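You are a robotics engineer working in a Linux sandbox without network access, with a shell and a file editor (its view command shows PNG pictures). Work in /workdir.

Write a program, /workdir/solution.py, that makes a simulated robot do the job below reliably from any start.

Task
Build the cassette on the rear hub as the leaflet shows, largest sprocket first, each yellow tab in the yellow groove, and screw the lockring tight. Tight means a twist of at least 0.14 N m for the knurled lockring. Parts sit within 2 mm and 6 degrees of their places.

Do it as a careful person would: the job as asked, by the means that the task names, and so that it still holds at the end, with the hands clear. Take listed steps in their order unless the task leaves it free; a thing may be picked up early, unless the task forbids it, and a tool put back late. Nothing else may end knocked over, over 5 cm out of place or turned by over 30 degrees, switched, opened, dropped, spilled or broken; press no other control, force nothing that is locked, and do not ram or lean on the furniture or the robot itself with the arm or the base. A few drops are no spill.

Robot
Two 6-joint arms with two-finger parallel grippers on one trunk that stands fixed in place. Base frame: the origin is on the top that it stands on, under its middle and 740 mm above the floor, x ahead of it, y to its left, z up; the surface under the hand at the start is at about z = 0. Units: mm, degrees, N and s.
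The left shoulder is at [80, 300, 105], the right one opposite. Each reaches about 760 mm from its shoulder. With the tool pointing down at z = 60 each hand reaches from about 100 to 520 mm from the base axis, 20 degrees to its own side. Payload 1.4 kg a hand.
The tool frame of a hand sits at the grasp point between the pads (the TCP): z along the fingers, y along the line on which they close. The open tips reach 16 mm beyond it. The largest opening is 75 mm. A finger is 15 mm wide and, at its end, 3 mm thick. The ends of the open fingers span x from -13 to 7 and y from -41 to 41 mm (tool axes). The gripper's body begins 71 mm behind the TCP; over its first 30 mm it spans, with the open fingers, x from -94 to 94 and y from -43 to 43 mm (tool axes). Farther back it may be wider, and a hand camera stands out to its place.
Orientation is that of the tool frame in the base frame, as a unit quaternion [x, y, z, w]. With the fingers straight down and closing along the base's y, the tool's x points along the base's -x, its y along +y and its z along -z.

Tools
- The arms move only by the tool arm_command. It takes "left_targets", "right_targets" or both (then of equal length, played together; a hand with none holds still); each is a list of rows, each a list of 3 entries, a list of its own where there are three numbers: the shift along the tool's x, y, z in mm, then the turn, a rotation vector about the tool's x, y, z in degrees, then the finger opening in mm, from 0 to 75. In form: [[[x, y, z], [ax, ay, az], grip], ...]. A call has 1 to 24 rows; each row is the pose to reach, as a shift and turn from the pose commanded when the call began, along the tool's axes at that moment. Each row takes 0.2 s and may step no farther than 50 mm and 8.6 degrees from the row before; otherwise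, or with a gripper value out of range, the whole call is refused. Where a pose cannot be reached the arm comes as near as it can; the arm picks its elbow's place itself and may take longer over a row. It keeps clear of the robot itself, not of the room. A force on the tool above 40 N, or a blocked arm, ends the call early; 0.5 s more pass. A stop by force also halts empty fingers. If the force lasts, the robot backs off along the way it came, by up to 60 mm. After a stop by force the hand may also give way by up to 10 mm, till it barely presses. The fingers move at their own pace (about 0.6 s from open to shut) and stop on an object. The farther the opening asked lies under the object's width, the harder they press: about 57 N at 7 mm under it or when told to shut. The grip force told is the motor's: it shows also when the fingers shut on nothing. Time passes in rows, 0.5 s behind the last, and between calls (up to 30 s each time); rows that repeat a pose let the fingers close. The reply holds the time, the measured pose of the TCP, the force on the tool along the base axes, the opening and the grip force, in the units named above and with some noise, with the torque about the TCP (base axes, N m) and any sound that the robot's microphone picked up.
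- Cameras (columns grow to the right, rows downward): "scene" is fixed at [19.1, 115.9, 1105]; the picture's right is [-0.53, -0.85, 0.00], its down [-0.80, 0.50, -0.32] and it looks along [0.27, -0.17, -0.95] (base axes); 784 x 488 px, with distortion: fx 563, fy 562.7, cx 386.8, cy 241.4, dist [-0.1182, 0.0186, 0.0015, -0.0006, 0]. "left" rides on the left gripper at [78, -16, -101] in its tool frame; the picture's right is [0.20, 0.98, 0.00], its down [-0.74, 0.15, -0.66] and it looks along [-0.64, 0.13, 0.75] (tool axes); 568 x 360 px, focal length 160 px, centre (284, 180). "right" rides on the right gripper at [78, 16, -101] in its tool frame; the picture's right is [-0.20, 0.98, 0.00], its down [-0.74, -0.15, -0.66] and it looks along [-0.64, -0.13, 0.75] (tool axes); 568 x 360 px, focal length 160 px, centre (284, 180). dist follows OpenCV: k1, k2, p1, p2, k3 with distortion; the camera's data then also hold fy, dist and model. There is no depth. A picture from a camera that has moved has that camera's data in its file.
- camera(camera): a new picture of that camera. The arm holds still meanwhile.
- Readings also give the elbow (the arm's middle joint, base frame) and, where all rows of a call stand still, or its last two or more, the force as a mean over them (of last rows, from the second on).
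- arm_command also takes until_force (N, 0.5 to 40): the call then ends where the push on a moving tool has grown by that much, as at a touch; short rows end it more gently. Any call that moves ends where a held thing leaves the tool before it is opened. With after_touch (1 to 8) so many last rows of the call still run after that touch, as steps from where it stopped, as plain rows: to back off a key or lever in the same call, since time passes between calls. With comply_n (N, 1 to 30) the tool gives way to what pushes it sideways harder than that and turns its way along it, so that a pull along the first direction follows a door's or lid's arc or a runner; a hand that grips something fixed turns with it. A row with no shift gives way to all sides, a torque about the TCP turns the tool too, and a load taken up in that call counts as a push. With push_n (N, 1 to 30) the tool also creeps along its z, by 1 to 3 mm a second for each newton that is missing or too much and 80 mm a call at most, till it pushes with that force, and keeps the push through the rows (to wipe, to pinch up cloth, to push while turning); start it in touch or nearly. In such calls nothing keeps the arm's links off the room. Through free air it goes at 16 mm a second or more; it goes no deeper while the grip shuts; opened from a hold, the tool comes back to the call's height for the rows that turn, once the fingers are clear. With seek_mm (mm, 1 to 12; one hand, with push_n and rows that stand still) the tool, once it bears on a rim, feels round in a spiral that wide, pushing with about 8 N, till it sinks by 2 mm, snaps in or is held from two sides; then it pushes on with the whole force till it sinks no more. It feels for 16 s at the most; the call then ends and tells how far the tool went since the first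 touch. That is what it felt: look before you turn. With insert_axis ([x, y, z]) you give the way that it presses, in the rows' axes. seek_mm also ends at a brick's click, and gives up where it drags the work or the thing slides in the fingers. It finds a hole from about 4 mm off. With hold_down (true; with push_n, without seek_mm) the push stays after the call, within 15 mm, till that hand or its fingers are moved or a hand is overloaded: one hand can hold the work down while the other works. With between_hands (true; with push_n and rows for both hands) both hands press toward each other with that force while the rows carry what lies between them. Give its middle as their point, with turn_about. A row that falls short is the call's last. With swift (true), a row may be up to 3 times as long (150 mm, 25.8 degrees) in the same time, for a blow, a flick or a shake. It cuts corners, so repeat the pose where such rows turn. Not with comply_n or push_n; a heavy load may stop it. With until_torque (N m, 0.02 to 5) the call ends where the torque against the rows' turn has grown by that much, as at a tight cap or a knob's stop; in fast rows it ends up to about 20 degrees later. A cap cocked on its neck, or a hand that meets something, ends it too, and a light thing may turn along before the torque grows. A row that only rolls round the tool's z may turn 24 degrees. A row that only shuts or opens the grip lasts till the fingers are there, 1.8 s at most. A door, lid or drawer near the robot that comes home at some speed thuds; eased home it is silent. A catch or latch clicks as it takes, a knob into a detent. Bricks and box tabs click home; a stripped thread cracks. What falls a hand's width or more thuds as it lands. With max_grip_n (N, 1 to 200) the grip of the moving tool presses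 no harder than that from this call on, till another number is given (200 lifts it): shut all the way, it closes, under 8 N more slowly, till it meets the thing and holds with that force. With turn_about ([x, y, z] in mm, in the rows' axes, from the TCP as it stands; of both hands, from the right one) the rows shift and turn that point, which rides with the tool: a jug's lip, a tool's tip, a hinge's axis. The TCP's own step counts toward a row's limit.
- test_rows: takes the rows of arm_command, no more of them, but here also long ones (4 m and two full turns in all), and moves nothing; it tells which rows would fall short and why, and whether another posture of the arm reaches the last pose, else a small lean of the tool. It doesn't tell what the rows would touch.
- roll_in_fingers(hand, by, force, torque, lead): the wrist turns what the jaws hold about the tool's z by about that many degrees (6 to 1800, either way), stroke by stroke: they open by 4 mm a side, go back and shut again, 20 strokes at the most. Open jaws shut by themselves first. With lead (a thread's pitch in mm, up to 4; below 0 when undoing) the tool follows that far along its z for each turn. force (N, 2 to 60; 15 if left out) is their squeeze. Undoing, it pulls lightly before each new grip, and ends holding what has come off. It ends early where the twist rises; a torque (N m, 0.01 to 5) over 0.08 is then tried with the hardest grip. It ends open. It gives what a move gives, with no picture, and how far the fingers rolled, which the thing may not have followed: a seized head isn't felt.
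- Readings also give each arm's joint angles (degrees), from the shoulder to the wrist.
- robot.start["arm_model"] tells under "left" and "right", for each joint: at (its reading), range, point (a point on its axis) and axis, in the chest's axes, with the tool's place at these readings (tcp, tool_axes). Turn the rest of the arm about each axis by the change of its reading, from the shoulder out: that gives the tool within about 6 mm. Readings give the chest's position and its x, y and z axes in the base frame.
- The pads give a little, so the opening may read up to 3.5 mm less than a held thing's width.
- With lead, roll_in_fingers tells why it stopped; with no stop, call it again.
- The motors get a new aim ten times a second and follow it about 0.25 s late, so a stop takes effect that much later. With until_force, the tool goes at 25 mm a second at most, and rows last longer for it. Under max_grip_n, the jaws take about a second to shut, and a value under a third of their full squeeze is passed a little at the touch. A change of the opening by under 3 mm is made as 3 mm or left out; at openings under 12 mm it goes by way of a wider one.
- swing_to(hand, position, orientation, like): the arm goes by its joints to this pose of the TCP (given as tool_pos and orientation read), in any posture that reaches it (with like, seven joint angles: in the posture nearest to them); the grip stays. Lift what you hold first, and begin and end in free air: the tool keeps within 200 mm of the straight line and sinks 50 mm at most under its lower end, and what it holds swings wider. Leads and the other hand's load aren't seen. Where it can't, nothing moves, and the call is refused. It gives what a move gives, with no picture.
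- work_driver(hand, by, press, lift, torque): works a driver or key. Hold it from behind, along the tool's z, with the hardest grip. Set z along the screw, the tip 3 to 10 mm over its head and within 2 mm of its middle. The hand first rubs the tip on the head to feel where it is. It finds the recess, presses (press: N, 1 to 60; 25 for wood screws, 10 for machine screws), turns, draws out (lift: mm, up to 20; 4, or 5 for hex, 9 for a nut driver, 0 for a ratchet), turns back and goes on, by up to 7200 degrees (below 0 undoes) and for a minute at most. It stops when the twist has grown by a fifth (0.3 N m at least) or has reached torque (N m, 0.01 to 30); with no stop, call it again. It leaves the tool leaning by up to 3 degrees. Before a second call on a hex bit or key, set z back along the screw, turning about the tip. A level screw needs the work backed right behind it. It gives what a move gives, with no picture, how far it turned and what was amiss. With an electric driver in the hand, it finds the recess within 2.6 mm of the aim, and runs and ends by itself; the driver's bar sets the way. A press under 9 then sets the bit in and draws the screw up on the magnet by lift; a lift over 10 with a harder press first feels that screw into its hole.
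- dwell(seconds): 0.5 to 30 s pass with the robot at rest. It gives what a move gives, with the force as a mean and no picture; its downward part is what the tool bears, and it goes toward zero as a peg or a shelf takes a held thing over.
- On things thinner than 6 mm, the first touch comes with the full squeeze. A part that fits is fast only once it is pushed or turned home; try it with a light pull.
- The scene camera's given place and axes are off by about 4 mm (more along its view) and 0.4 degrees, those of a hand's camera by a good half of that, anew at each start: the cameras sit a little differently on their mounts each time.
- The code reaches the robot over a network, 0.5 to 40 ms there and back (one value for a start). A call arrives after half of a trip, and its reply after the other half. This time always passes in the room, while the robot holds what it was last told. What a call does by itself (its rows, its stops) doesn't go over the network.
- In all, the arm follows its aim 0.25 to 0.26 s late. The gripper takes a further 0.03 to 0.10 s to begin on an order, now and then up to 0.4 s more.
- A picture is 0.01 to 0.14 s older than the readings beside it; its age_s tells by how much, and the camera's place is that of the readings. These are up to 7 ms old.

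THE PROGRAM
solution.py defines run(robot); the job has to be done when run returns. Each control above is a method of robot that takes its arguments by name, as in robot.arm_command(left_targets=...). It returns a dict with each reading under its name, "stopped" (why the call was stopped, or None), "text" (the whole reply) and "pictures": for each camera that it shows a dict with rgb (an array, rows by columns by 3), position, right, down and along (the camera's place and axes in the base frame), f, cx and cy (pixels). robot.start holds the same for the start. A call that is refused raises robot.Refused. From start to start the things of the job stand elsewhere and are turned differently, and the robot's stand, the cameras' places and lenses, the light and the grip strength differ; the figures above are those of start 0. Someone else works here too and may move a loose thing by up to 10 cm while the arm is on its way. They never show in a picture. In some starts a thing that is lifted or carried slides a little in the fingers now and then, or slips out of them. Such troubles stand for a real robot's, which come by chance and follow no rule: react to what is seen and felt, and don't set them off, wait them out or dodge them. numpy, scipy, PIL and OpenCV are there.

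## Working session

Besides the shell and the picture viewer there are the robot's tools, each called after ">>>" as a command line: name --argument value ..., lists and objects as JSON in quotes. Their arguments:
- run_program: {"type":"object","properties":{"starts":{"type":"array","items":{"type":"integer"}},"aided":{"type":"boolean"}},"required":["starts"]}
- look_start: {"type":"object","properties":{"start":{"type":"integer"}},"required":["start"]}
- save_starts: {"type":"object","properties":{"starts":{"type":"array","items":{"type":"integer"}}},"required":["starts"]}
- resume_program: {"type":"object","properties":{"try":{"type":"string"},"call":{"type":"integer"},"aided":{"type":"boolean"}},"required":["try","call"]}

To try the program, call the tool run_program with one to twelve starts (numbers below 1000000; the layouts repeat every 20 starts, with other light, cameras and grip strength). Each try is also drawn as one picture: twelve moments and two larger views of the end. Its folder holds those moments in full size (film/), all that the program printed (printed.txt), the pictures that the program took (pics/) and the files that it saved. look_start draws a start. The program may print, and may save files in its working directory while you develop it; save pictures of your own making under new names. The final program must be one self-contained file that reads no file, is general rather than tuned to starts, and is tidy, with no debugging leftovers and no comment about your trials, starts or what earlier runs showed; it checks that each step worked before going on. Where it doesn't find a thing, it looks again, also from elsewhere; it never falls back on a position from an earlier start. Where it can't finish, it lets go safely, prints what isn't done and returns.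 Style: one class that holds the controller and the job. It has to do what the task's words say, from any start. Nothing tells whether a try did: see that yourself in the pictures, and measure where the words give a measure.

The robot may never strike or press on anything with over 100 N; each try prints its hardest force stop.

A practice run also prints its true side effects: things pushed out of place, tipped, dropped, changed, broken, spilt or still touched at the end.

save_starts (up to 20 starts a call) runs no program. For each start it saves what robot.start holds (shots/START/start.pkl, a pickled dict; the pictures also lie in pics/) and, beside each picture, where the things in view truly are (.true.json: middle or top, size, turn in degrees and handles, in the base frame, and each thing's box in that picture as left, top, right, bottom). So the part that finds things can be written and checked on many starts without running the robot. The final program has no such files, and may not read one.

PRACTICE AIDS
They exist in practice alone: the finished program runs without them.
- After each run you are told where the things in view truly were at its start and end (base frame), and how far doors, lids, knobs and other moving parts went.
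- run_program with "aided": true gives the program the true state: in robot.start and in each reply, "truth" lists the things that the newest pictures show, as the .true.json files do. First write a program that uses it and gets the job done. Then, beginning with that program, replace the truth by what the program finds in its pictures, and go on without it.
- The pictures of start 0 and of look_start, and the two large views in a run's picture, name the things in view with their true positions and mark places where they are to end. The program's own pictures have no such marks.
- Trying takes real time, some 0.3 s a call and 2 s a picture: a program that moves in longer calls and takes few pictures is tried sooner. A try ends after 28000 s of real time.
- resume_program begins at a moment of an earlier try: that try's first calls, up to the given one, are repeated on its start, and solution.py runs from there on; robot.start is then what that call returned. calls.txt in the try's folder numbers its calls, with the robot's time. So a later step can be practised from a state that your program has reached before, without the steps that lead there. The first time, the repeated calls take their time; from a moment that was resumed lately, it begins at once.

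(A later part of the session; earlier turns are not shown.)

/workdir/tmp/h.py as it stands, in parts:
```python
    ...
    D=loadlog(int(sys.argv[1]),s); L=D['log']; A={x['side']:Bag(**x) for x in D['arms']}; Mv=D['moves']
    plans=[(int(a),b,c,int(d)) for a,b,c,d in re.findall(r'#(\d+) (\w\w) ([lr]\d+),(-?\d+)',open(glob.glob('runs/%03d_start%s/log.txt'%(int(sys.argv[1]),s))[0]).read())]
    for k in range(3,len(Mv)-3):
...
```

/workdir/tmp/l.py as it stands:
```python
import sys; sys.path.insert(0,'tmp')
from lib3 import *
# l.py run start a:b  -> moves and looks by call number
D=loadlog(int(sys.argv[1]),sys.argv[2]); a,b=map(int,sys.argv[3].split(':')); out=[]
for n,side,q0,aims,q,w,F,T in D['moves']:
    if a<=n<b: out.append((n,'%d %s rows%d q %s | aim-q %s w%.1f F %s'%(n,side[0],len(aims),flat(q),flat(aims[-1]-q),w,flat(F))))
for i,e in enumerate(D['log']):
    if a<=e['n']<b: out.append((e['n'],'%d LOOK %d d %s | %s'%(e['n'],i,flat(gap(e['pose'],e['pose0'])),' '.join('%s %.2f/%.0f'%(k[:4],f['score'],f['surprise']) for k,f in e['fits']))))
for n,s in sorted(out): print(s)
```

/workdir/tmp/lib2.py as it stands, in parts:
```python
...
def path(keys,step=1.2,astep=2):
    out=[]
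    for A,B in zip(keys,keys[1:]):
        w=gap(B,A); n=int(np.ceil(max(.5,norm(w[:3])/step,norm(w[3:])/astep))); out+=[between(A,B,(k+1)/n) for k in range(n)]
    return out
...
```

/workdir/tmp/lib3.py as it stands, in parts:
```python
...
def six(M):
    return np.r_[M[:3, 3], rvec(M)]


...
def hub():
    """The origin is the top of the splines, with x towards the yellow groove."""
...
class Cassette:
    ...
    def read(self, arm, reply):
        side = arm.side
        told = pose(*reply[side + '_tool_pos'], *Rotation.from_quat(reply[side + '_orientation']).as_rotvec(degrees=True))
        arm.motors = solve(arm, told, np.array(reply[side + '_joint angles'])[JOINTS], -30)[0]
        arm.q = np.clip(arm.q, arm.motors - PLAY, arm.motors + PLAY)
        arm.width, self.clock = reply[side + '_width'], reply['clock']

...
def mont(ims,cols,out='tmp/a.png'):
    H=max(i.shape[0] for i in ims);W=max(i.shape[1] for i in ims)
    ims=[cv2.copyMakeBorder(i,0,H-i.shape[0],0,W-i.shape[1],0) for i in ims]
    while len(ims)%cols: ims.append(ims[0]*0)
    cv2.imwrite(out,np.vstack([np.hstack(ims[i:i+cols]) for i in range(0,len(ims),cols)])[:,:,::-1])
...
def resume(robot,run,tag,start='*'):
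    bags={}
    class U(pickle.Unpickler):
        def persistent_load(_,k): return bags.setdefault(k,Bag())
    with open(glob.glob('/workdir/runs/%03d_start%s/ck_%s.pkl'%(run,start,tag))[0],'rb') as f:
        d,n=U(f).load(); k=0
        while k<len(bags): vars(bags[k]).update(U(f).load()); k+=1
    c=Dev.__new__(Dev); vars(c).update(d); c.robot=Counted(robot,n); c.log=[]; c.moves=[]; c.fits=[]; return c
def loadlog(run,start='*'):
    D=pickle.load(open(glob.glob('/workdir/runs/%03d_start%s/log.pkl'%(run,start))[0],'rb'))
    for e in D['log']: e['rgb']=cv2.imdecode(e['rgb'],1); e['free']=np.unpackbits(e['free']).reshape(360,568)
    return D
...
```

```bash
cd /workdir; for s in 106 113; do echo "== $s"; cat runs/054_start$s/log.txt | sed 's/hooked[^;]*;/H;/g' | cut -c1-420 | head -c 5200; echo; done
```

```text
== 106
#29 28 l24,20; g -1.3 p1.0; level -0.5 -0.4 1.4 -4.8 5.4; H; level -0.8 -0.9 1.4 0.2 6.2; H; rel 17 0.92 -0.5 
#74 sp r14,40; g -0.9 p2.4; H; rel 25 0.99 -0.3 
#108 26 r14,-60; g -1.1 p1.4; level -0.3 -0.3 1.3 -0.8 6.2; H; rel 33 0.66 0.2 
#143 sp r14,40; g -1.4 p2.4; H; rel 41 0.95 -0.3 
#172 24 l24,20; g -1.2 p1.5; level 2.3 0.5 0.5 0.1 5.8; level -7.2 0.8 2.3 0.1 7.0; H; level -0.1 0.0 0.9 0.1 5.4; H; rel 52 0.86 0.3 
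#221 sp r14,40; g -1.4 p2.1; H; rel 60 0.97 -0.4 
#252 22 r14,-60; g -1.1 p1.5; level -0.3 -0.1 0.7 -0.3 7.1; H; rel 68 0.67 0.1 
#285 sp r20,10; g -0.7 p2.1; H; rel 76 0.96 -0.5 
#315 20 l24,20; g -1.4 p1.4; level 0.5 -0.4 1.2 -0.9 7.0; level -6.8 -1.9 3.0 0.4 7.1; H; level 0.3 -0.3 1.0 -0.4 6.5; H; rel 87 0.87 0.1 
#368 sp r14,40; g -1.4 p2.1; H; rel 95 0.95 -0.4 
#396 18 r14,-60; g -1.3 p1.8; level -0.8 -0.9 0.9 -1.9 7.0; H; rel 103 0.31 -0.5 TRUE [([354.0, -82.0, 141.0], -93.0, 25)] want 127.5
 other 0.58 -3.1 2.6 1.3 -15.8 -18.5 -0.4;#432 18 r16,100 slack1.5; g -10.2 p0.7; g -10.2 p0.9; g -10.2 p0.6; g -10.5 p0.2;18-tooth sprocket: the grip was not good
#489 18 r14,100 slack2.0;18-tooth sprocket: it was not where it had been seen
 rel 117 0.15 4.9 TRUE [([354.0, -86.0, 139.0], -96.0, 22)] want 127.5
 other 0.45 -2.4 6.1 1.0 -18.4 -11.9 -4.1; rel 118 0.34 -6.8 TRUE [([359.0, -82.0, 143.0], -95.0, 28)] want 127.5
 other 0.58 -5.7 1.0 5.7 -2.5 -21.9 2.1;#501 18 r24,-60; g -9.8 p-4.0; g -9.8 p-6.0; g -9.8 p-2.9;18-tooth sprocket: it was not where it had been seen
 rel 130 0.32 6.0 TRUE [([356.0, -78.0, 139.0], -71.0, 22)] want 127.5
 other 0.57 -5.9 -1.9 0.3 4.1 -19.3 18.3;18-tooth sprocket: no grip reaches it
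 rel 131 0.31 6.2 TRUE [([356.0, -78.0, 139.0], -71.0, 22)] want 127.5
 other 0.55 -5.8 -1.7 0.3 3.9 -19.6 18.0;18-tooth sprocket: no grip reaches it
 rel 132 0.30 7.0 TRUE [([356.0, -78.0, 139.0], -71.0, 22)] want 127.5
 other 0.59 -6.1 -2.1 -0.1 3.6 -19.6 18.3;18-tooth sprocket: no grip reaches it
 rel 133 0.28 6.0 TRUE [([356.0, -78.0, 139.0], -71.0, 22)] want 127.5
 other 0.55 -5.9 -2.0 0.2 3.1 -19.7 18.3;18-tooth sprocket: no grip reaches it
 rel 134 0.28 5.0 TRUE [([356.0, -78.0, 139.0], -71.0, 22)] want 127.5
 other 0.52 -5.8 -1.8 0.1 3.8 -19.4 18.1;  SHORT 608 arm can: row 11 (row 11: joint 4 at its end (1 is at the shoulder); short by 10.0 mm and 2.0 degrees)
 rel 135 0.31 -3.9 TRUE [([356.0, -77.0, 140.0], -70.0, 23)] want 127.5
 other 0.74 -4.8 -2.8 0.3 6.5 -20.3 18.9;#613 18 r30,-100 rescue slack2.5; g -9.8 p-1.7; g -9.8 p-1.0;18-tooth sprocket: it was not where it had been seen
 rel 146 0.31 5.3 TRUE [([356.0, -82.0, 140.0], -59.0, 22)] want 127.5
 other 0.68 -5.5 2.7 0.0 -14.1 -17.6 32.7;#711 18 r24,60 slack2.0;18-tooth sprocket: it was not where it had been seen
 rel 153 0.20 -5.0 TRUE [([354.0, -71.0, 143.0], -66.0, 28)] want 127.5
 other 0.32 -5.3 -6.6 2.7 16.2 -15.9 10.8; rel 154 0.31 -0.6 TRUE [([354.0, -71.0, 143.0], -66.0, 28)] want 127.5
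 other 0.82 -3.9 -7.7 2.7 21.3 -17.8 19.7;#771 18 l32,-20; g -1.5 p0.8; g -1.5 p2.5; g -1.5 p1.2; level 1.2 -0.2 -0.7 1.9 9.3; level 0.7 0.4 -1.0 1.9 8.8; level -7.0 0.0 3.1 4.1 10.1; H; level 2.1 -2.4 0.1 1.6 8.7; level -6.3 -0.9 2.3 2.9 9.2; H; level 0.1 0.3 0.9 1.9 8.8; H; rel 174 0.42 -5.9 TRUE [([346.0, -77.0, 141.0], -87.0, 4)] want 127.5
 other 0.74 -0.8 -1.0 1.3 3.3 -1.7 1.7;#953 18 r14,-20 slack4.5;18-tooth sprocket: it was not where it had been seen
TROUBLE the 18-tooth sprocket could not be fitted

== 113
#28 28 r26,-60; g -1.2 p1.2; level -0.6 -0.5 0.4 0.2 5.3; H; rel 15 0.74 -0.3 
#58 sp r14,40; g -1.0 p2.0; H; rel 23 0.97 -0.7 
#86 26 r14,-60; g -1.0 p2.1; level 1.3 -0.5 1.2 -0.3 7.4; level -0.3 -0.2 1.3 0.1 7.0; H; rel 32 0.60 0.1 
 other 0.42 0.2 0.0 -29.1 -0.1 -0.3 0.1;#121 sp r14,40; g -1.3 p1.8; H; rel 40 0.95 -0.3 
#149 24 r14,-20; g -1.1 p2.1; level 1.1 0.1 0.7 -0.6 7.3; level -0.3 -0.1 0.8 -0.2 7.0; H;  SHORT 177 arm can: row 1 (row 1: the arm can't take that pose from this posture; short by 0.0 mm and 3.0 degrees)
 rel 49 0.73 -0.1 
#180 sp r14,40;spacer: it was not where it had been seen
 spotted 54 186.3 -93.2 13.3 y84 t15 [('175.0 -92.0 16.0', -78.0, 16)];#192 sp r14,30; g -1.3 p-0.7; H; rel 62 0.96 0.1 
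#250 22 r14,60; g -1.3 p0.2; g -1.3 p1.1; level 0.7 0.6 -0.3 0.4 5.6; level -6.3 0.9 1.4 0.7 6.2; H; level -0.1 0.3 -0.3 0.8 5.2; H; rel 75 0.61 0.1 
 other 0.47 0.4 -0.0 -19.8 2.3 -0.5 -0.5;#336 sp r20,10;spacer: it was not where it had been seen
 spotted 80 186.8 -183.1 17.2 y86 t0 [('177.0 -182.0 17.0', -84.0, 0)];#348 sp r22,0; g -0.7 p2.8; H; rel 88 0.94 -0.5 
#388 20 r14,-20; g -1.1 p3.3; g -1.1 p1.5; level -0.3 0.2 0.8 0.9 6.5; H; rel 98 0.68 0.1 
#452 sp r14,-30; g -0.7 p2.6; H; H; H; rel 110 0.90 -0.5 
#508 18 r14,20; g -10.3 p-1.7; g -1.3 p2.5; g -1.3 p2.0; level -0.0 0.2 0.7 -0.5 7.8; H; rel 122 0.74 0.2 
#612 sp r14,-60 rescue; g -1.3 p-0.2;  SHORT 636 arm can: row 8 (row 8: the arm would meet the robot's body; short by 5.0 mm and 6.0 degrees)
 spotted 128 181.5 -328.9 17.2 y93 t0 [('173.0 -327.0 17.0', -81.0, 0)];spacer: no grip reaches it
  SHORT 751 arm can: row 2 (row 2: the arm would meet the robot's body; short by 11.0 mm and 4.0 degrees)
 spotted 129 181.4 -329.0 17.2 y91 t0 [('173.0 -327.0 17.0', -81.0, 0)];spacer: no grip reaches it
  SHORT 866 arm can: row 2 (row 2: the arm would meet the robot's body; short by 12.0 mm and 4.0 degrees)
 spotted 130 181.5 -329.0 17.2 y89 t0 [('173.0 -327.0 17.0', -81.0, 0)];spacer: no grip reaches it
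  SHORT 981 arm can: row 2 (row 2: the arm would meet the robot's body; short by 12.0 mm and 5.0 degrees)
 spotted 131 181.5 -329.0 17.2 y93 t0 [('173.0 -327.0 17.0', -81.0, 0)];spacer: no grip reaches it
  SHORT 1096 arm can: row 2 (row 2: the arm would meet the robot's body; short by 12.0 mm and 4.0 degrees)
 spotted 132 181.3 -328.5 17.3 y90 t0 [('173.0 -327.0 17.0', -81.0, 0)];spacer: no grip reaches it
  SHORT 1210 arm can: row 2 (row 2: the arm would meet the robot's body; short by 12.0 mm and 5.0 degrees)
 spotted 133 181.4 -328.5 17.2 y93 t0 [('173.0 -327.0 17.0', -81.0, 0)];spacer: no grip reaches it
  SHORT 1324 arm can: row 2 (row 2: the arm would meet the robot's body; short by 12.0 mm and 5.0 degrees)
 spotted 134 181.4 -328.7 17.2 y83 t0 [('173.0 -327.0 17.0', -81.0, 0)];Traceback (most recent call last):
  File "solution.py", line 1255, in logged
    try: yield
         ^^^^^
  File "solution.py", line 1263, in run
    try: c.build(); print('DONE')
         ~~~~~~~^^
  File "solution.py", line 1124, in build
    self.proceed()
    ~~~~~~~~~~~~^^
  File "solution.py", line 1132, in proceed
    self.fit(part)
    ~~~~~~~~^^^^^^
  File "solution.py", line 1113, in fit
    if self.advance(part):
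       ~~~~~~~~~~~~^^^^^^
  File "solution.py", line 1100, in advance
    plan = self.plan(part)
  File "solution.py", line 792, in plan
    if (self.reaches(plan.arm, *goals) if direct else self.resting(plan.arm, part, plan.grip) is not None) and self.allowed(plan):
                                                                                                               ~~~~~~~~~~~~^^^^^^
  File "solution.py", line 816, in allowed
    return 'row 3' not in self.robot.test_rows(**{arm.side + '_targets': [[row[:3], row[3:], 60] for row in rows]})['text']
                          ~~~~~~~~~~~~~~~~~~~~^^^^^^^^^^^^^^^^^^^^^^^^^^^^^^^^^^^^^^^^^^^^^^^^^^^^^^^^^^^^^^^^^^^^^
  File "solution.py", line 1169, in g
    if s.n>CAP_CALLS: raise RuntimeError('too many calls')
                      ^^^^^^^^^^^^^^^^^^^^^^^^^^^^^^^^^^^^
RuntimeError: too many calls
```

```bash
cd /workdir; cat > tmp/sm.py <<'E'
import sys,re
# sm.py run start... : compact summary of a log
for st in sys.argv[2:]:
    t=open('runs/%03d_start%s/log.txt'%(int(sys.argv[1]),st)).read()
    t=re.sub(r' g (-?[\d.]+) p(-?[\d.]+);',lambda m:' g%s'%m[2] if float(m[1])>-5 else ' g!',t)
    t=re.sub(r' level (\S+) (\S+) (\S+) \S+ \S+;',r' L\1',t)
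    t=re.sub(r' hooked (\S+) (\S+) (\S+) \S+ \S+ \S+ p(\S+);',r' H(\1,\2,\3)p\4',t)
    t=re.sub(r' rel \d+ (\S+) \S+ ?',r' R\1',t); t=re.sub(r' stroke \d+ z\S+ T(\S+) (\[[^;]*\])?;',r' T\1',t)
    t=re.sub(r'\n',' ',t); t=re.sub(r'the torque grew by the amount aske;','tq',t)
    print('==',st,t[:int(2600)])
E
python3 tmp/sm.py 54 100 102 104 107 109 118
```

```text
== 100 #29 28 l32,20; g1.5 L-0.4 H(-0.4,0.7,-0.1)p1.1 R0.83 #62 sp r14,40; g2.0 H(0.0,0.1,-7.7)p2.0 R1.00 #95 26 r14,-60; g2.3 g1.3 L-0.2 H(-0.2,-0.0,0.5)p1.1 R0.61  other 0.45 0.1 -0.2 -29.2 -0.1 0.3 -0.2;#139 sp r14,40; g2.7 H(0.3,-0.3,-6.8)p2.9 R1.00 #170 24 r22,100; g! g! g! g!24-tooth sprocket: the grip was not good #219 24 r22,100; g1.5 L-0.2 H(-0.2,0.1,0.5)p1.0 R0.74 #264 sp r14,40; g2.1 H(-0.5,0.0,-6.1)p2.2 R1.00 #292 22 r14,-60; g1.5 L1.1 L-0.5 H(-0.5,-0.0,1.0)p1.8 R0.62  other 0.45 0.0 0.1 -20.8 -0.0 0.1 -0.7;#328 sp r20,10; g2.4 H(-0.0,-0.0,-6.6)p2.6 R0.98 #355 20 r26,-20; g1.6 L2.2 L0.2 H(0.2,-0.0,0.4)p1.3 R0.88 #395 sp r14,-20; g2.6 H(0.0,0.1,-5.5)p2.7 R0.98 #424 18 r14,-60; g1.1 L1.0 L-0.6 H(-0.6,-0.1,1.0)p1.2 R0.70 #455 sp r14,-30; g2.5 H(-0.1,0.1,-4.4)p2.4 R0.93 #485 16 r14,30; g2.1 L2.0 L1.2 L0.1 H(0.4,0.3,-7.2)p2.7 R0.66 #523 sp r14,30; g2.9 H(-0.5,-0.1,-4.5)p2.9 R0.86 #558 14 r14,20; g2.6 L1.5 L-0.1 H(-0.1,0.2,-4.0)p3.5 R0.65  other 0.52 -0.1 -0.9 -0.9 6.5 7.8 1.0;#589 12 r14,20; g-0.2 L-1.9 H(-1.4,0.2,-2.8)p0.6 R0.70 #624 lo r14,0; g-0.5 R0.95TRUE [] want 149.8  strokes 84 14; T0.20 T0.17 T0.18 STOP 806 tq T0.47DONE 
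== 102 #40 28 l14,20; g1.7 STOP 57 the held thing left the tool; the ;28-tooth sprocket: it slipped out of the fingers  spotted 15 431.8 332.5 16.9 y-81 t0 [('430.0 337.0 17.0', -81.0, 0)];#61 28 l14,-100; g1.4 L-0.4 H(-0.4,0.3,0.6)p1.3 R0.78 #93 sp l14,10; g2.3 H(0.1,-0.1,-4.1)p2.3 R0.99  R0.38TRUE [([428.0, -298.0, 17.0], -104.0, 0)] want 110.3  other 0.46 5.9 -4.8 -21.7 2.9 -2.7 -1.7; R0.40TRUE [([428.0, -298.0, 17.0], -104.0, 0)] want 110.3  other 0.40 0.8 2.1 -23.7 1.7 -4.9 5.1;#147 26 r14,-20; g2.4 g2.0 L-0.1 H(-0.1,1.0,1.8)p2.4 R0.80 #199 sp l14,-30; g2.9 H(0.3,-0.2,-1.4)p3.2 R0.98 #231 24 l14,20; g2.0 L0.0 H(0.0,-0.1,1.0)p2.2 R0.70 #260 sp l14,-40; g2.5 H(-0.1,0.2,-5.1)p2.7 R0.96 #290 22 r14,-20; g1.122-tooth sprocket: it has slid in the fingers  spotted 79 434.7 -168.3 16.9 y-73 t0 [('441.0 -162.0 17.0', -73.0, 0)];#316 22 r14,100; g1.6 L-0.0 H(-0.0,-0.1,0.9)p1.8 R0.75 #345 sp l20,-10; g2.2 H(-0.5,-0.1,-4.6)p2.3 R0.98 #374 20 l14,-60; g1.5 L-0.1 H(-0.1,0.1,0.6)p1.7 R0.70 #408 sp r16,40; g3.0 H(-0.3,0.3,-4.9)p3.2 R0.98 #446 18 r14,-20; g1.6 STOP 457 the held thing left the tool; the ;18-tooth sprocket: it slipped out of the fingers  spotted 116 293.7 -321.9 16.9 y-80 t0 [('302.0 -318.0 17.0', -79.0, 0)];#461 18 r14,100; g1.5 L-0.1 H(-0.1,0.5,1.2)p2.5 L-0.1 H(-0.1,-0.1,1.4)p2.5 R0.74 #506 sp r14,40; g2.1 H(-0.2,0.0,-6.7)p2.4 R1.00 #535 16 l14,-20; g2.9 L1.2 L-0.3 H(-0.5,-0.2,-5.9)p3.0 R0.55  other 0.41 2.8 -0.5 -2.4 5.7 3.5 -0.6;#568 sp r14,10; g2.7 H(-0.2,0.2,-4.5)p2.8 R0.91 #605 14 r14,30; g2.3 L0.4 H(-0.4,0.4,-5.5)p2.5 R0.66 #639 12 l14,-20; g0.8 L0.6 L-3.1 H(-7.0,-1.3,-0.4)p1.5 L0.7 L-0.8 H(-0.7,-0.2,-2.3)p1.8 R0.75 #696 lo l14,10; g-0.4 R1.00TRUE [] want 149.8  strokes 84 16; T0.19 T0.22 T0.22 T0.47DONE 
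== 104 #29 28 l14,20; g2.0 L-0.2 H(-0.2,0.3,0.0)p1.7 R0.95 #59 sp l14,0; g1.9 H(-0.0,0.3,-6.4)p1.9 R0.97 #89 26 r14,-20; g2.1 L-0.0 H(-0.0,-0.0,1.6)p2.7 R0.72 #119 sp l14,-40; g2.3 H(0.5,-0.1,-4.8)p2.3 R0.95 #151 24 l14,20; g1.6 L-0.1 H(-0.1,0.1,-0.1)p1.1 R0.72 #186 sp l14,-40; g2.1 H(0.3,-0.0,-4.8)p2.3 R0.98 #213 22 r14,-20; g1.8 L1.1 L-0.2 H(-0.2,0.3,1.0)p1.8 R0.74 #247 sp r20,10; g2.4 H(-0.4,0.2,-4.9)p2.6 R0.99 #277 20 l14,20; g1.8 L-0.0 H(-0.0,-0.3,0.6)p1.8 R0.67 #312 sp r14,40; g2.7 H(0.2,0.4,-5.1)p3.1 R0.99 #341 18 r14,-20; g1.2 L-0.0 H(-0.0,-0.0,0.0)p1.1 R0.63  other 0.36 2.7 2.9 2.7 -0.4 12.2 23.0;#375 sp r14,10; g2.2 H(-0.1,0.1,-5.0)p2.2 R1.00 #410 16 l14,-20; g2.0 L1.4 L-0.7 H(-0.3,-0.1,-9.4)p2.3 R0.49  other 0.38 1.3 -0.8 -1.5 11.3 3.1 0.7;#481 sp l36,-40;  SHORT 482 rm can: row 13 (row 13: the arm would meet the other arm; short by 30.0 mm and 5.0 degrees)   SHORT 484 rm can: row 1 (row 1: the arm would meet the other arm; short by 25.0 mm and 2.0 degrees)   SHORT 486 rm can: row 1 (row 1: the arm would meet the other arm; short by 18.0 mm and 1.0 degrees)  g! g! g!  SHORT 503 rm can: row 1 (row 1: the arm would meet the other arm; short by 3.0 mm and 0.0 degrees)  g!spacer: the grip was not good #508 sp r14,-30; g2.9 H(-0.5,0.1,-3.4)p3.1 R0.91 #542 14 r14,10; g2.7 L1.3 L-0.4 H(-0.3,0.2,-3.8)p3.2 R0.62  other 0.50 0.8 -0.1 -3.2 -0.1 -0.9 -0.1;#578 12 l14,-20; g-0.0 L0.4 L-0.8 H(-0.9,-0.4,-3.9)p0.4 R0.68 #617 lo l14,30; g-0.8 R0.98TRUE [] want 149.8  strokes 84 14; T0.10 T0.18 T0.15 STOP 825 tq T0.42DONE 
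== 107 #29 28 l26,20; g1.1 L0.6 L-8.6 H(-8.6,-4.2,7.1)p1.2 L-0.2 H(-0.2,-0.9,0.7)p1.0 R0.82 #77 sp r14,40; g1.4 g5.4 g2.0 H(-0.1,-0.1,-7.4)p2.1 R0.93 #141 26 r14,-60; g1.6 L-0.2 H(-0.2,-0.2,1.1)p1.9 R0.57  other 0.39 -0.1 -0.1 -29.3 -0.3 -0.1 0.1;#170 sp r14,40; g2.6 H(-0.9,-0.1,-4.8)p2.9 R0.92 #199 24 l24,20; g2.0 L0.0 H(0.0,-0.6,1.2)p1.8 R0.80 #233 sp r14,40; g2.1 H(-0.1,-0.2,-6.8)p2.3 R0.95 #263 22 r14,-60; g1.6 L-0.1 H(-0.1,-0.2,0.1)p1.2 R0.60  other 0.37 -0.3 -0.1 -21.1 -0.4 0.4 0.3;#304 sp r20,10; g2.9 H(-0.3,-0.1,-6.2)p2.9 R0.95 #338 20 l24,20; g1.5 L0.2 H(0.2,-0.6,0.9)p1.8 R0.80 #367 sp r14,40; g2.7 H(-3.2,-0.5,-0.2)p3.1 H(-2.4,0.1,-0.2)p3.2 H(-2.3,-1.0,-0.4)p3.1 H(-1.0,0.5,-0.5)p3.1spacer: its teeth did not mesh  spotted 101 218.3 -163.3 18.8 y88 t18 [('219.0 -162.0 16.0', -90.0, 17)];#431 sp r14,10; STOP 458 the force on the tool passed its l; g-1.4 g-0.7 g! g!spacer: the grip was not good #515 sp r14,30;  SHORT 518 arm can: row 1 (row 1: the arm would meet the robot's body; short by 5.0 mm and 1.0 degrees)  g3.3 H(-1.8,-1.0,-0.7)p4.8 H(0.0,0.0,-1.1)p5.0 H(-0.7,0.3,-2.8)p5.0 R0.88 #607 18 r14,-60; g1.5 L-0.4 H(-0.4,-0.4,0.5)p1.6 R0.56  other 0.42 0.5 -0.2 -10.9 -3.7 0.6 1.8;#643 sp r14,0; g2.7 H(0.4,0.2,-2.9)p2.8 R0.84 #672 16 r18,30; g2.2 L-1.2 H(-0.6,0.2,-4.9)p1.9 R0.55  other 0.40 2.3 1.3 -3.4 -0.4 2.8 0.3;#714 sp r14,-40; g2.0 H(-3.7,-0.4,-0.9)p2.2 H(-0.3,-0.4,-1.4)p2.3 R0.73 #756 14 r14,20; g2.3 L-0.4 H(-0.1,0.3,-2.8)p2.8 R0.53  other 0.42 -0.0 -0.1 -2.0 0.1 10.3 0.3;#785 12 r14,20; g0.2 L-0.0 H(-1.0,0.3,-3.2)p0.7 R0.67 #817 lo r14,0; g-0.5 R0.96TRUE [] want 149.8  strokes 84 14; T0.16 T0.13 T0.17 T0.17 STOP 1008 tq T0.47DONE 
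== 109 #37 28 l16,20; g1.4 L-0.1 H(-0.1,-0.6,1.0)p1.1 R0.90 #70 sp l16,-10; g1.9 H(1.2,0.6,-6.7)p4.0 R0.98  R0.42TRUE [([428.0, -348.0, 17.0], -104.0, 0)] want 110.3  other 0.40 0.8 0.6 -23.8 2.2 -5.0 4.8; R0.44TRUE [([428.0, -348.0, 17.0], -104.0, 0)] want 110.3  other 0.40 9.0 -9.5 -8.7 23.6 22.5 -3.0;#136 26 r14,-20; g1.7 L-0.1 H(-0.1,0.0,0.5)p1.6 R0.74 #169 sp l16,-40; g2.1 H(1.3,0.3,-7.2)p4.6 R0.98 #203 24 l16,20; g2.0 L0.0 H(0.0,0.0,0.7)p1.7 R0.71 #240 sp l16,-40; g2.5 H(1.3,0.5,-5.1)p5.4 R0.98 #270 22 r14,-20; g1.8 L0.1 H(0.1,0.1,0.7)p2.0 R0.71 #303 sp r20,10; g3.0 H(-0.4,-0.1,-4.4)p3.1 R0.99 #333 20 l16,20; g1.4 L-0.2 H(-0.2,-0.7,0.6)p1.3 R0.74 #375 sp r14,40; g2.3 H(-0.1,-0.3,-6.1)p2.6 R0.95 #403 18 r14,60; g1.6 L-0.1 H(-0.1,0.3,0.1)p1.8 R0.75 #436 sp r14,30; g1.3 g2.2 H(-0.0,0.1,-4.6)p2.4 R0.98 #473 16 l16,-20; g2.1 L1.7 L-0.3 H(-0.2,-0.2,-8.9)p2.7 R0.67 #507 sp r14,-10; g2.0 H(-0.5,0.5,-1.6)p2.0 R0.91 #547 14 r14,30; g1.9 L-0.7 H(-0.3,0.7,-3.2)p2.2 R0.60  other 0.46 1.2 1.0 -2.9 1.6 -3.1 -0.9;#584 12 l16,-20; g0.4 L0.5 L-6.8 H(-6.6,-4.5,0.1)p0.7 L1.1 L0.3 H(0.1,-1.4,-0.2)p1.1 L1.2 L-0.3 H(-0.2,-0.2,-2.6)p1.4 R0.78 #658 lo r14,-20; g-0.3 R0.96TRUE [] want 149.8  strokes 84 14; T0.14 T0.21 T0.15 T0.12 STOP 876 tq T0.45DONE 
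== 118 #32 28 l14,20; g1.7 L-0.5 H(-0.5,0.2,0.3)p1.5 R0.91 #60 sp l14,0; g2.3 H(0.1,0.0,-3.3)p2.3 R0.98 #89 26 r14,-20; g1.7 L0.2 H(0.2,0.2,0.9)p2.0 R0.77 #119 sp l14,-40; g2.1 H(-0.2,0.2,-7.4)p2.4 R0.99 #150 24 l14,20; g1.7 L-0.0 H(-0.0,0.1,0.8)p1.8 R0.72 #180 sp l14,-40; g2.7 H(0.1,0.0,-5.6)p2.8 R0.98 #213 22 r14,-20; g1.5 L-0.0 H(-0.0,0.1,0.6)p1.6 R0.73 #243 sp r20,10; g2.0 H(-0.2,0.2,-6.1)p2.3 R0.98 #269 20 l14,20; g1.5 L-0.0 H(-0.0,-0.0,0.7)p1.5 R0.68 #303 sp r14,40; g2.7 H(0.0,0.1,-6.8)p2.7 R1.00 #331 18 r14,60; g1.6 L-0.1 H(-0.1,0.5,0.2)p1.6 R0.76 #364 sp r14,10; g2.4 H(-0.3,-0.0,-5.7)p2.5 R1.00 #393 16 l14,-20; g2.4 L1.8 L-0.3 H(0.1,-0.3,-6.3)p2.8 R0.56  other 0.41 3.9 -0.3 -1.4 5.7 1.1 -1.3;#432 sp r10,-30; g2.7 H(-1.1,0.1,-4.7)p3.3 R0.88 #461 14 r14,30; g2.1 L1.1 L-0.9 H(-0.6,0.1,-5.8)p2.3 R0.64  other 0.53 0.7 0.4 -3.0 -0.4 -1.0 0.2;#494 12 l14,-20; g0.4 L0.1 H(-1.1,0.0,-2.9)p0.6 R0.67 #531 lo l14,30; g-0.3 R0.97TRUE [] want 149.8  strokes 84 14; T0.16 T0.25 T0.18 STOP 706 tq T0.49DONE 
```

```bash
cd /workdir; cat > tmp/st.py <<'E'
import sys,time; sys.path.insert(0,'tmp')
from lib3 import *
def ck(run,start,n):
    class R: Refused=Exception; start=None
    c=resume(R(),run,str(n),start); c.allowed=lambda p:True; c.log=[dict(tag='')]; return c
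E
cat > tmp/q1.py <<'E'
from st import *
for st,n in ((111,29),(109,37),(101,40),(103,32),(102,40),(100,29)):
    c=ck(54,st,n); print(st,'hub',six(c.hub.M),'base',c.arms[0].points[0],c.arms[1].points[0],'missing',[p.name[:2] for p in c.parts if p.M is None],'off',c.arms[0].offset,c.arms[1].offset)
    print('   ',[(p.name[:2],*p.M[:2,3].round().astype(int).tolist()) for p in c.parts if p.M is not None])
E
cd tmp && cd .. && PYTHONPATH=tmp python3 tmp/q1.py; python3 tmp/l.py 54 111 0:30 | grep LOOK
```

```text
4 LOOK 0 d 0.0 0.0 0.0 -0.0 -0.0 -0.0 | hub 0.81/3
7 LOOK 1 d 0.0 0.0 0.0 0.0 -0.0 0.0 | spac 0.99/0 lock 1.00/1 spac 0.94/1 14-t 0.91/0 18-t 0.90/2 spac 0.89/1 spac 0.86/2
10 LOOK 2 d -9.5 -5.9 1.6 -0.8 1.4 0.5 | 14-t 0.84/4 18-t 0.88/1 lock 1.00/2 hub 0.89/10 spac 1.00/1
14 LOOK 3 d -7.8 -9.0 0.2 2.4 0.2 -2.5 | hub 0.83/1 spac 1.00/0 spac 0.99/0 16-t 0.93/0 spac 0.94/0
17 LOOK 4 d 1.8 8.3 0.2 -1.2 -0.5 -1.4 | 16-t 0.90/3 spac 0.98/1 spac 0.91/1 spac 0.78/1 20-t 0.95/0
21 LOOK 5 d -2.6 2.5 4.5 0.4 -1.0 -0.4 | 14-t 0.92/2 18-t 0.99/2 lock 0.95/2 26-t 0.92/1
24 LOOK 6 d 1.2 -3.9 -2.1 -0.3 0.5 -0.4 | hub 0.74/1 26-t 0.92/4 16-t 0.81/3 22-t 0.95/0
28 LOOK 7 d 2.0 2.0 -2.3 0.0 0.0 0.1 | hub 0.87/1 16-t 0.99/2 lock 0.93/2 14-t 0.84/1 12-t 0.99/0 24-t 0.97/1 28-t 0.96/1Traceback (most recent call last):
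  File "/workdir/tmp/q1.py", line 1, in <module>
    from st import *
  File "/workdir/tmp/st.py", line 2, in <module>
    from lib3 import *
  File "/workdir/tmp/lib3.py", line 3, in <module>
    import cv2
ModuleNotFoundError: No module named 'cv2'
```

```bash
cd /workdir; python3 tmp/q1.py
```

```text
111 hub [339.66 -37.82 140.92  -0.     0.04  -0.68] base [ 60.1 300.1  64.3] [  60.1 -299.9   64.3] missing [] off [ 2.15 -0.19  0.68  0.03  0.66 -1.89] [-0.52  0.04  1.04  2.85  0.91 -3.98]
    [('28', 419, 276), ('sp', 213, -260), ('26', 415, -356), ('sp', 215, -186), ('24', 427, 131), ('sp', 215, -111), ('22', 426, -218), ('sp', 215, -37), ('20', 280, 293), ('sp', 219, 189), ('18', 281, -372), ('sp', 217, 114), ('16', 303, 177), ('sp', 216, 39), ('14', 307, -265), ('12', 311, 85), ('lo', 287, -149)]
109 hub [351.65 -31.9  140.86   0.19  -0.01 178.77] base [ 60.  299.9  64.1] [  60.  -300.1   64.1] missing ['26'] off [ 1.67 -0.94  0.7  -2.56  2.81 -0.37] [-1.5   0.17  0.23  0.92 -1.05  4.8 ]
    [('28', 433, 283), ('sp', 224, -254), ('sp', 225, -179), ('24', 440, 138), ('sp', 227, -28), ('22', 436, -213), ('sp', 226, -104), ('20', 293, 301), ('sp', 231, 197), ('18', 290, -366), ('sp', 230, 123), ('16', 315, 185), ('sp', 228, 47), ('14', 317, -259), ('12', 324, 92), ('lo', 319, -156)]
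101 hub [ 351.13  -29.4   140.81   -0.22    0.02 -179.71] base [ 59.8 300.   64. ] [  59.8 -300.    64. ] missing ['26'] off [-0.41 -0.33  0.44  0.02 -0.23  1.14] [ 0.75 -0.28  0.36 -0.78  1.57  1.11]
    [('28', 424, 288), ('sp', 229, -255), ('sp', 227, -31), ('24', 435, 142), ('sp', 228, -181), ('22', 440, -209), ('sp', 227, -106), ('20', 283, 302), ('sp', 225, 197), ('18', 298, -365), ('sp', 225, 122), ('16', 309, 187), ('sp', 226, 46), ('14', 322, -258), ('12', 320, 94), ('lo', 284, -178)]
103 hub [ 339.   -137.9   140.79    0.12   -0.06  178.24] base [ 60.1 299.9  64.1] [  60.1 -300.1   64.1] missing ['26'] off [ 0.26 -0.59  1.04 -0.44 -1.63  3.21] [-0.13 -0.06  0.94  3.08  2.84 -0.59]
    [('28', 423, 177), ('sp', 208, -360), ('sp', 210, -284), ('24', 429, 31), ('sp', 212, -209), ('22', 422, -321), ('sp', 214, -134), ('20', 283, 196), ('sp', 221, 93), ('18', 274, -472), ('sp', 218, 18), ('16', 305, 80), ('sp', 216, -58), ('14', 302, -365), ('12', 312, -13), ('lo', 326, -257)]
102 hub [348.06  14.95 140.8    0.18   0.03 179.31] base [ 60.1 299.9  64.2] [  60.1 -300.1   64.2] missing ['26'] off [ 1.23  0.1  -0.19 -0.05  0.61  1.6 ] [-0.21  0.44  0.14  1.6   1.56 -1.07]
    [('28', 426, 330), ('sp', 222, -209), ('sp', 222, -134), ('24', 434, 185), ('sp', 223, -58), ('22', 434, -166), ('sp', 224, 17), ('20', 286, 346), ('sp', 226, 242), ('18', 290, -320), ('sp', 225, 167), ('16', 310, 231), ('sp', 224, 92), ('14', 316, -213), ('12', 319, 138), ('lo', 284, -106)]
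100 hub [ 341.91 -133.96  140.81    0.04   -0.07  178.66] base [ 59.9 300.   64. ] [  59.9 -300.    64. ] missing [] off [ 0.76 -1.36  2.26 -1.15 -0.63 -0.66] [-1.41 -0.16  0.64  2.47 -1.88 -0.75]
    [('28', 424, 181), ('sp', 213, -357), ('26', 413, -454), ('sp', 214, -282), ('24', 431, 35), ('sp', 216, -206), ('22', 426, -316), ('sp', 218, -131), ('20', 284, 198), ('sp', 221, 20), ('18', 279, -468), ('sp', 223, 95), ('16', 307, 83), ('sp', 219, -55), ('14', 307, -361), ('12', 315, -10), ('lo', 318, -269)]
```

```bash
cd /workdir; cat > tmp/q2.py <<'E'
from st import *
ims=[]
for st,i in ((111,0),(109,0),(109,5),(103,5)):
    D=loadlog(54,st); e=D['log'][i]; ims.append(cv2.resize(e['rgb'],None,fx=1.5,fy=1.5)); print(st,[(x['n'],x['side']) for x in D['log'][:10]])
mont(ims,2)
E
python3 tmp/q2.py
```

```text
111 [(4, 'right'), (7, 'right'), (10, 'right'), (14, 'left'), (17, 'left'), (21, 'right'), (24, 'right'), (28, 'left'), (31, 'left'), (33, 'left')]
109 [(4, 'right'), (8, 'left'), (12, 'right'), (15, 'right'), (19, 'left'), (22, 'left'), (26, 'right'), (29, 'right'), (33, 'left'), (36, 'left')]
109 [(4, 'right'), (8, 'left'), (12, 'right'), (15, 'right'), (19, 'left'), (22, 'left'), (26, 'right'), (29, 'right'), (33, 'left'), (36, 'left')]
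103 [(4, 'right'), (7, 'right'), (10, 'right'), (14, 'left'), (17, 'left'), (21, 'right'), (24, 'right'), (28, 'left'), (31, 'left'), (34, 'left')]
```

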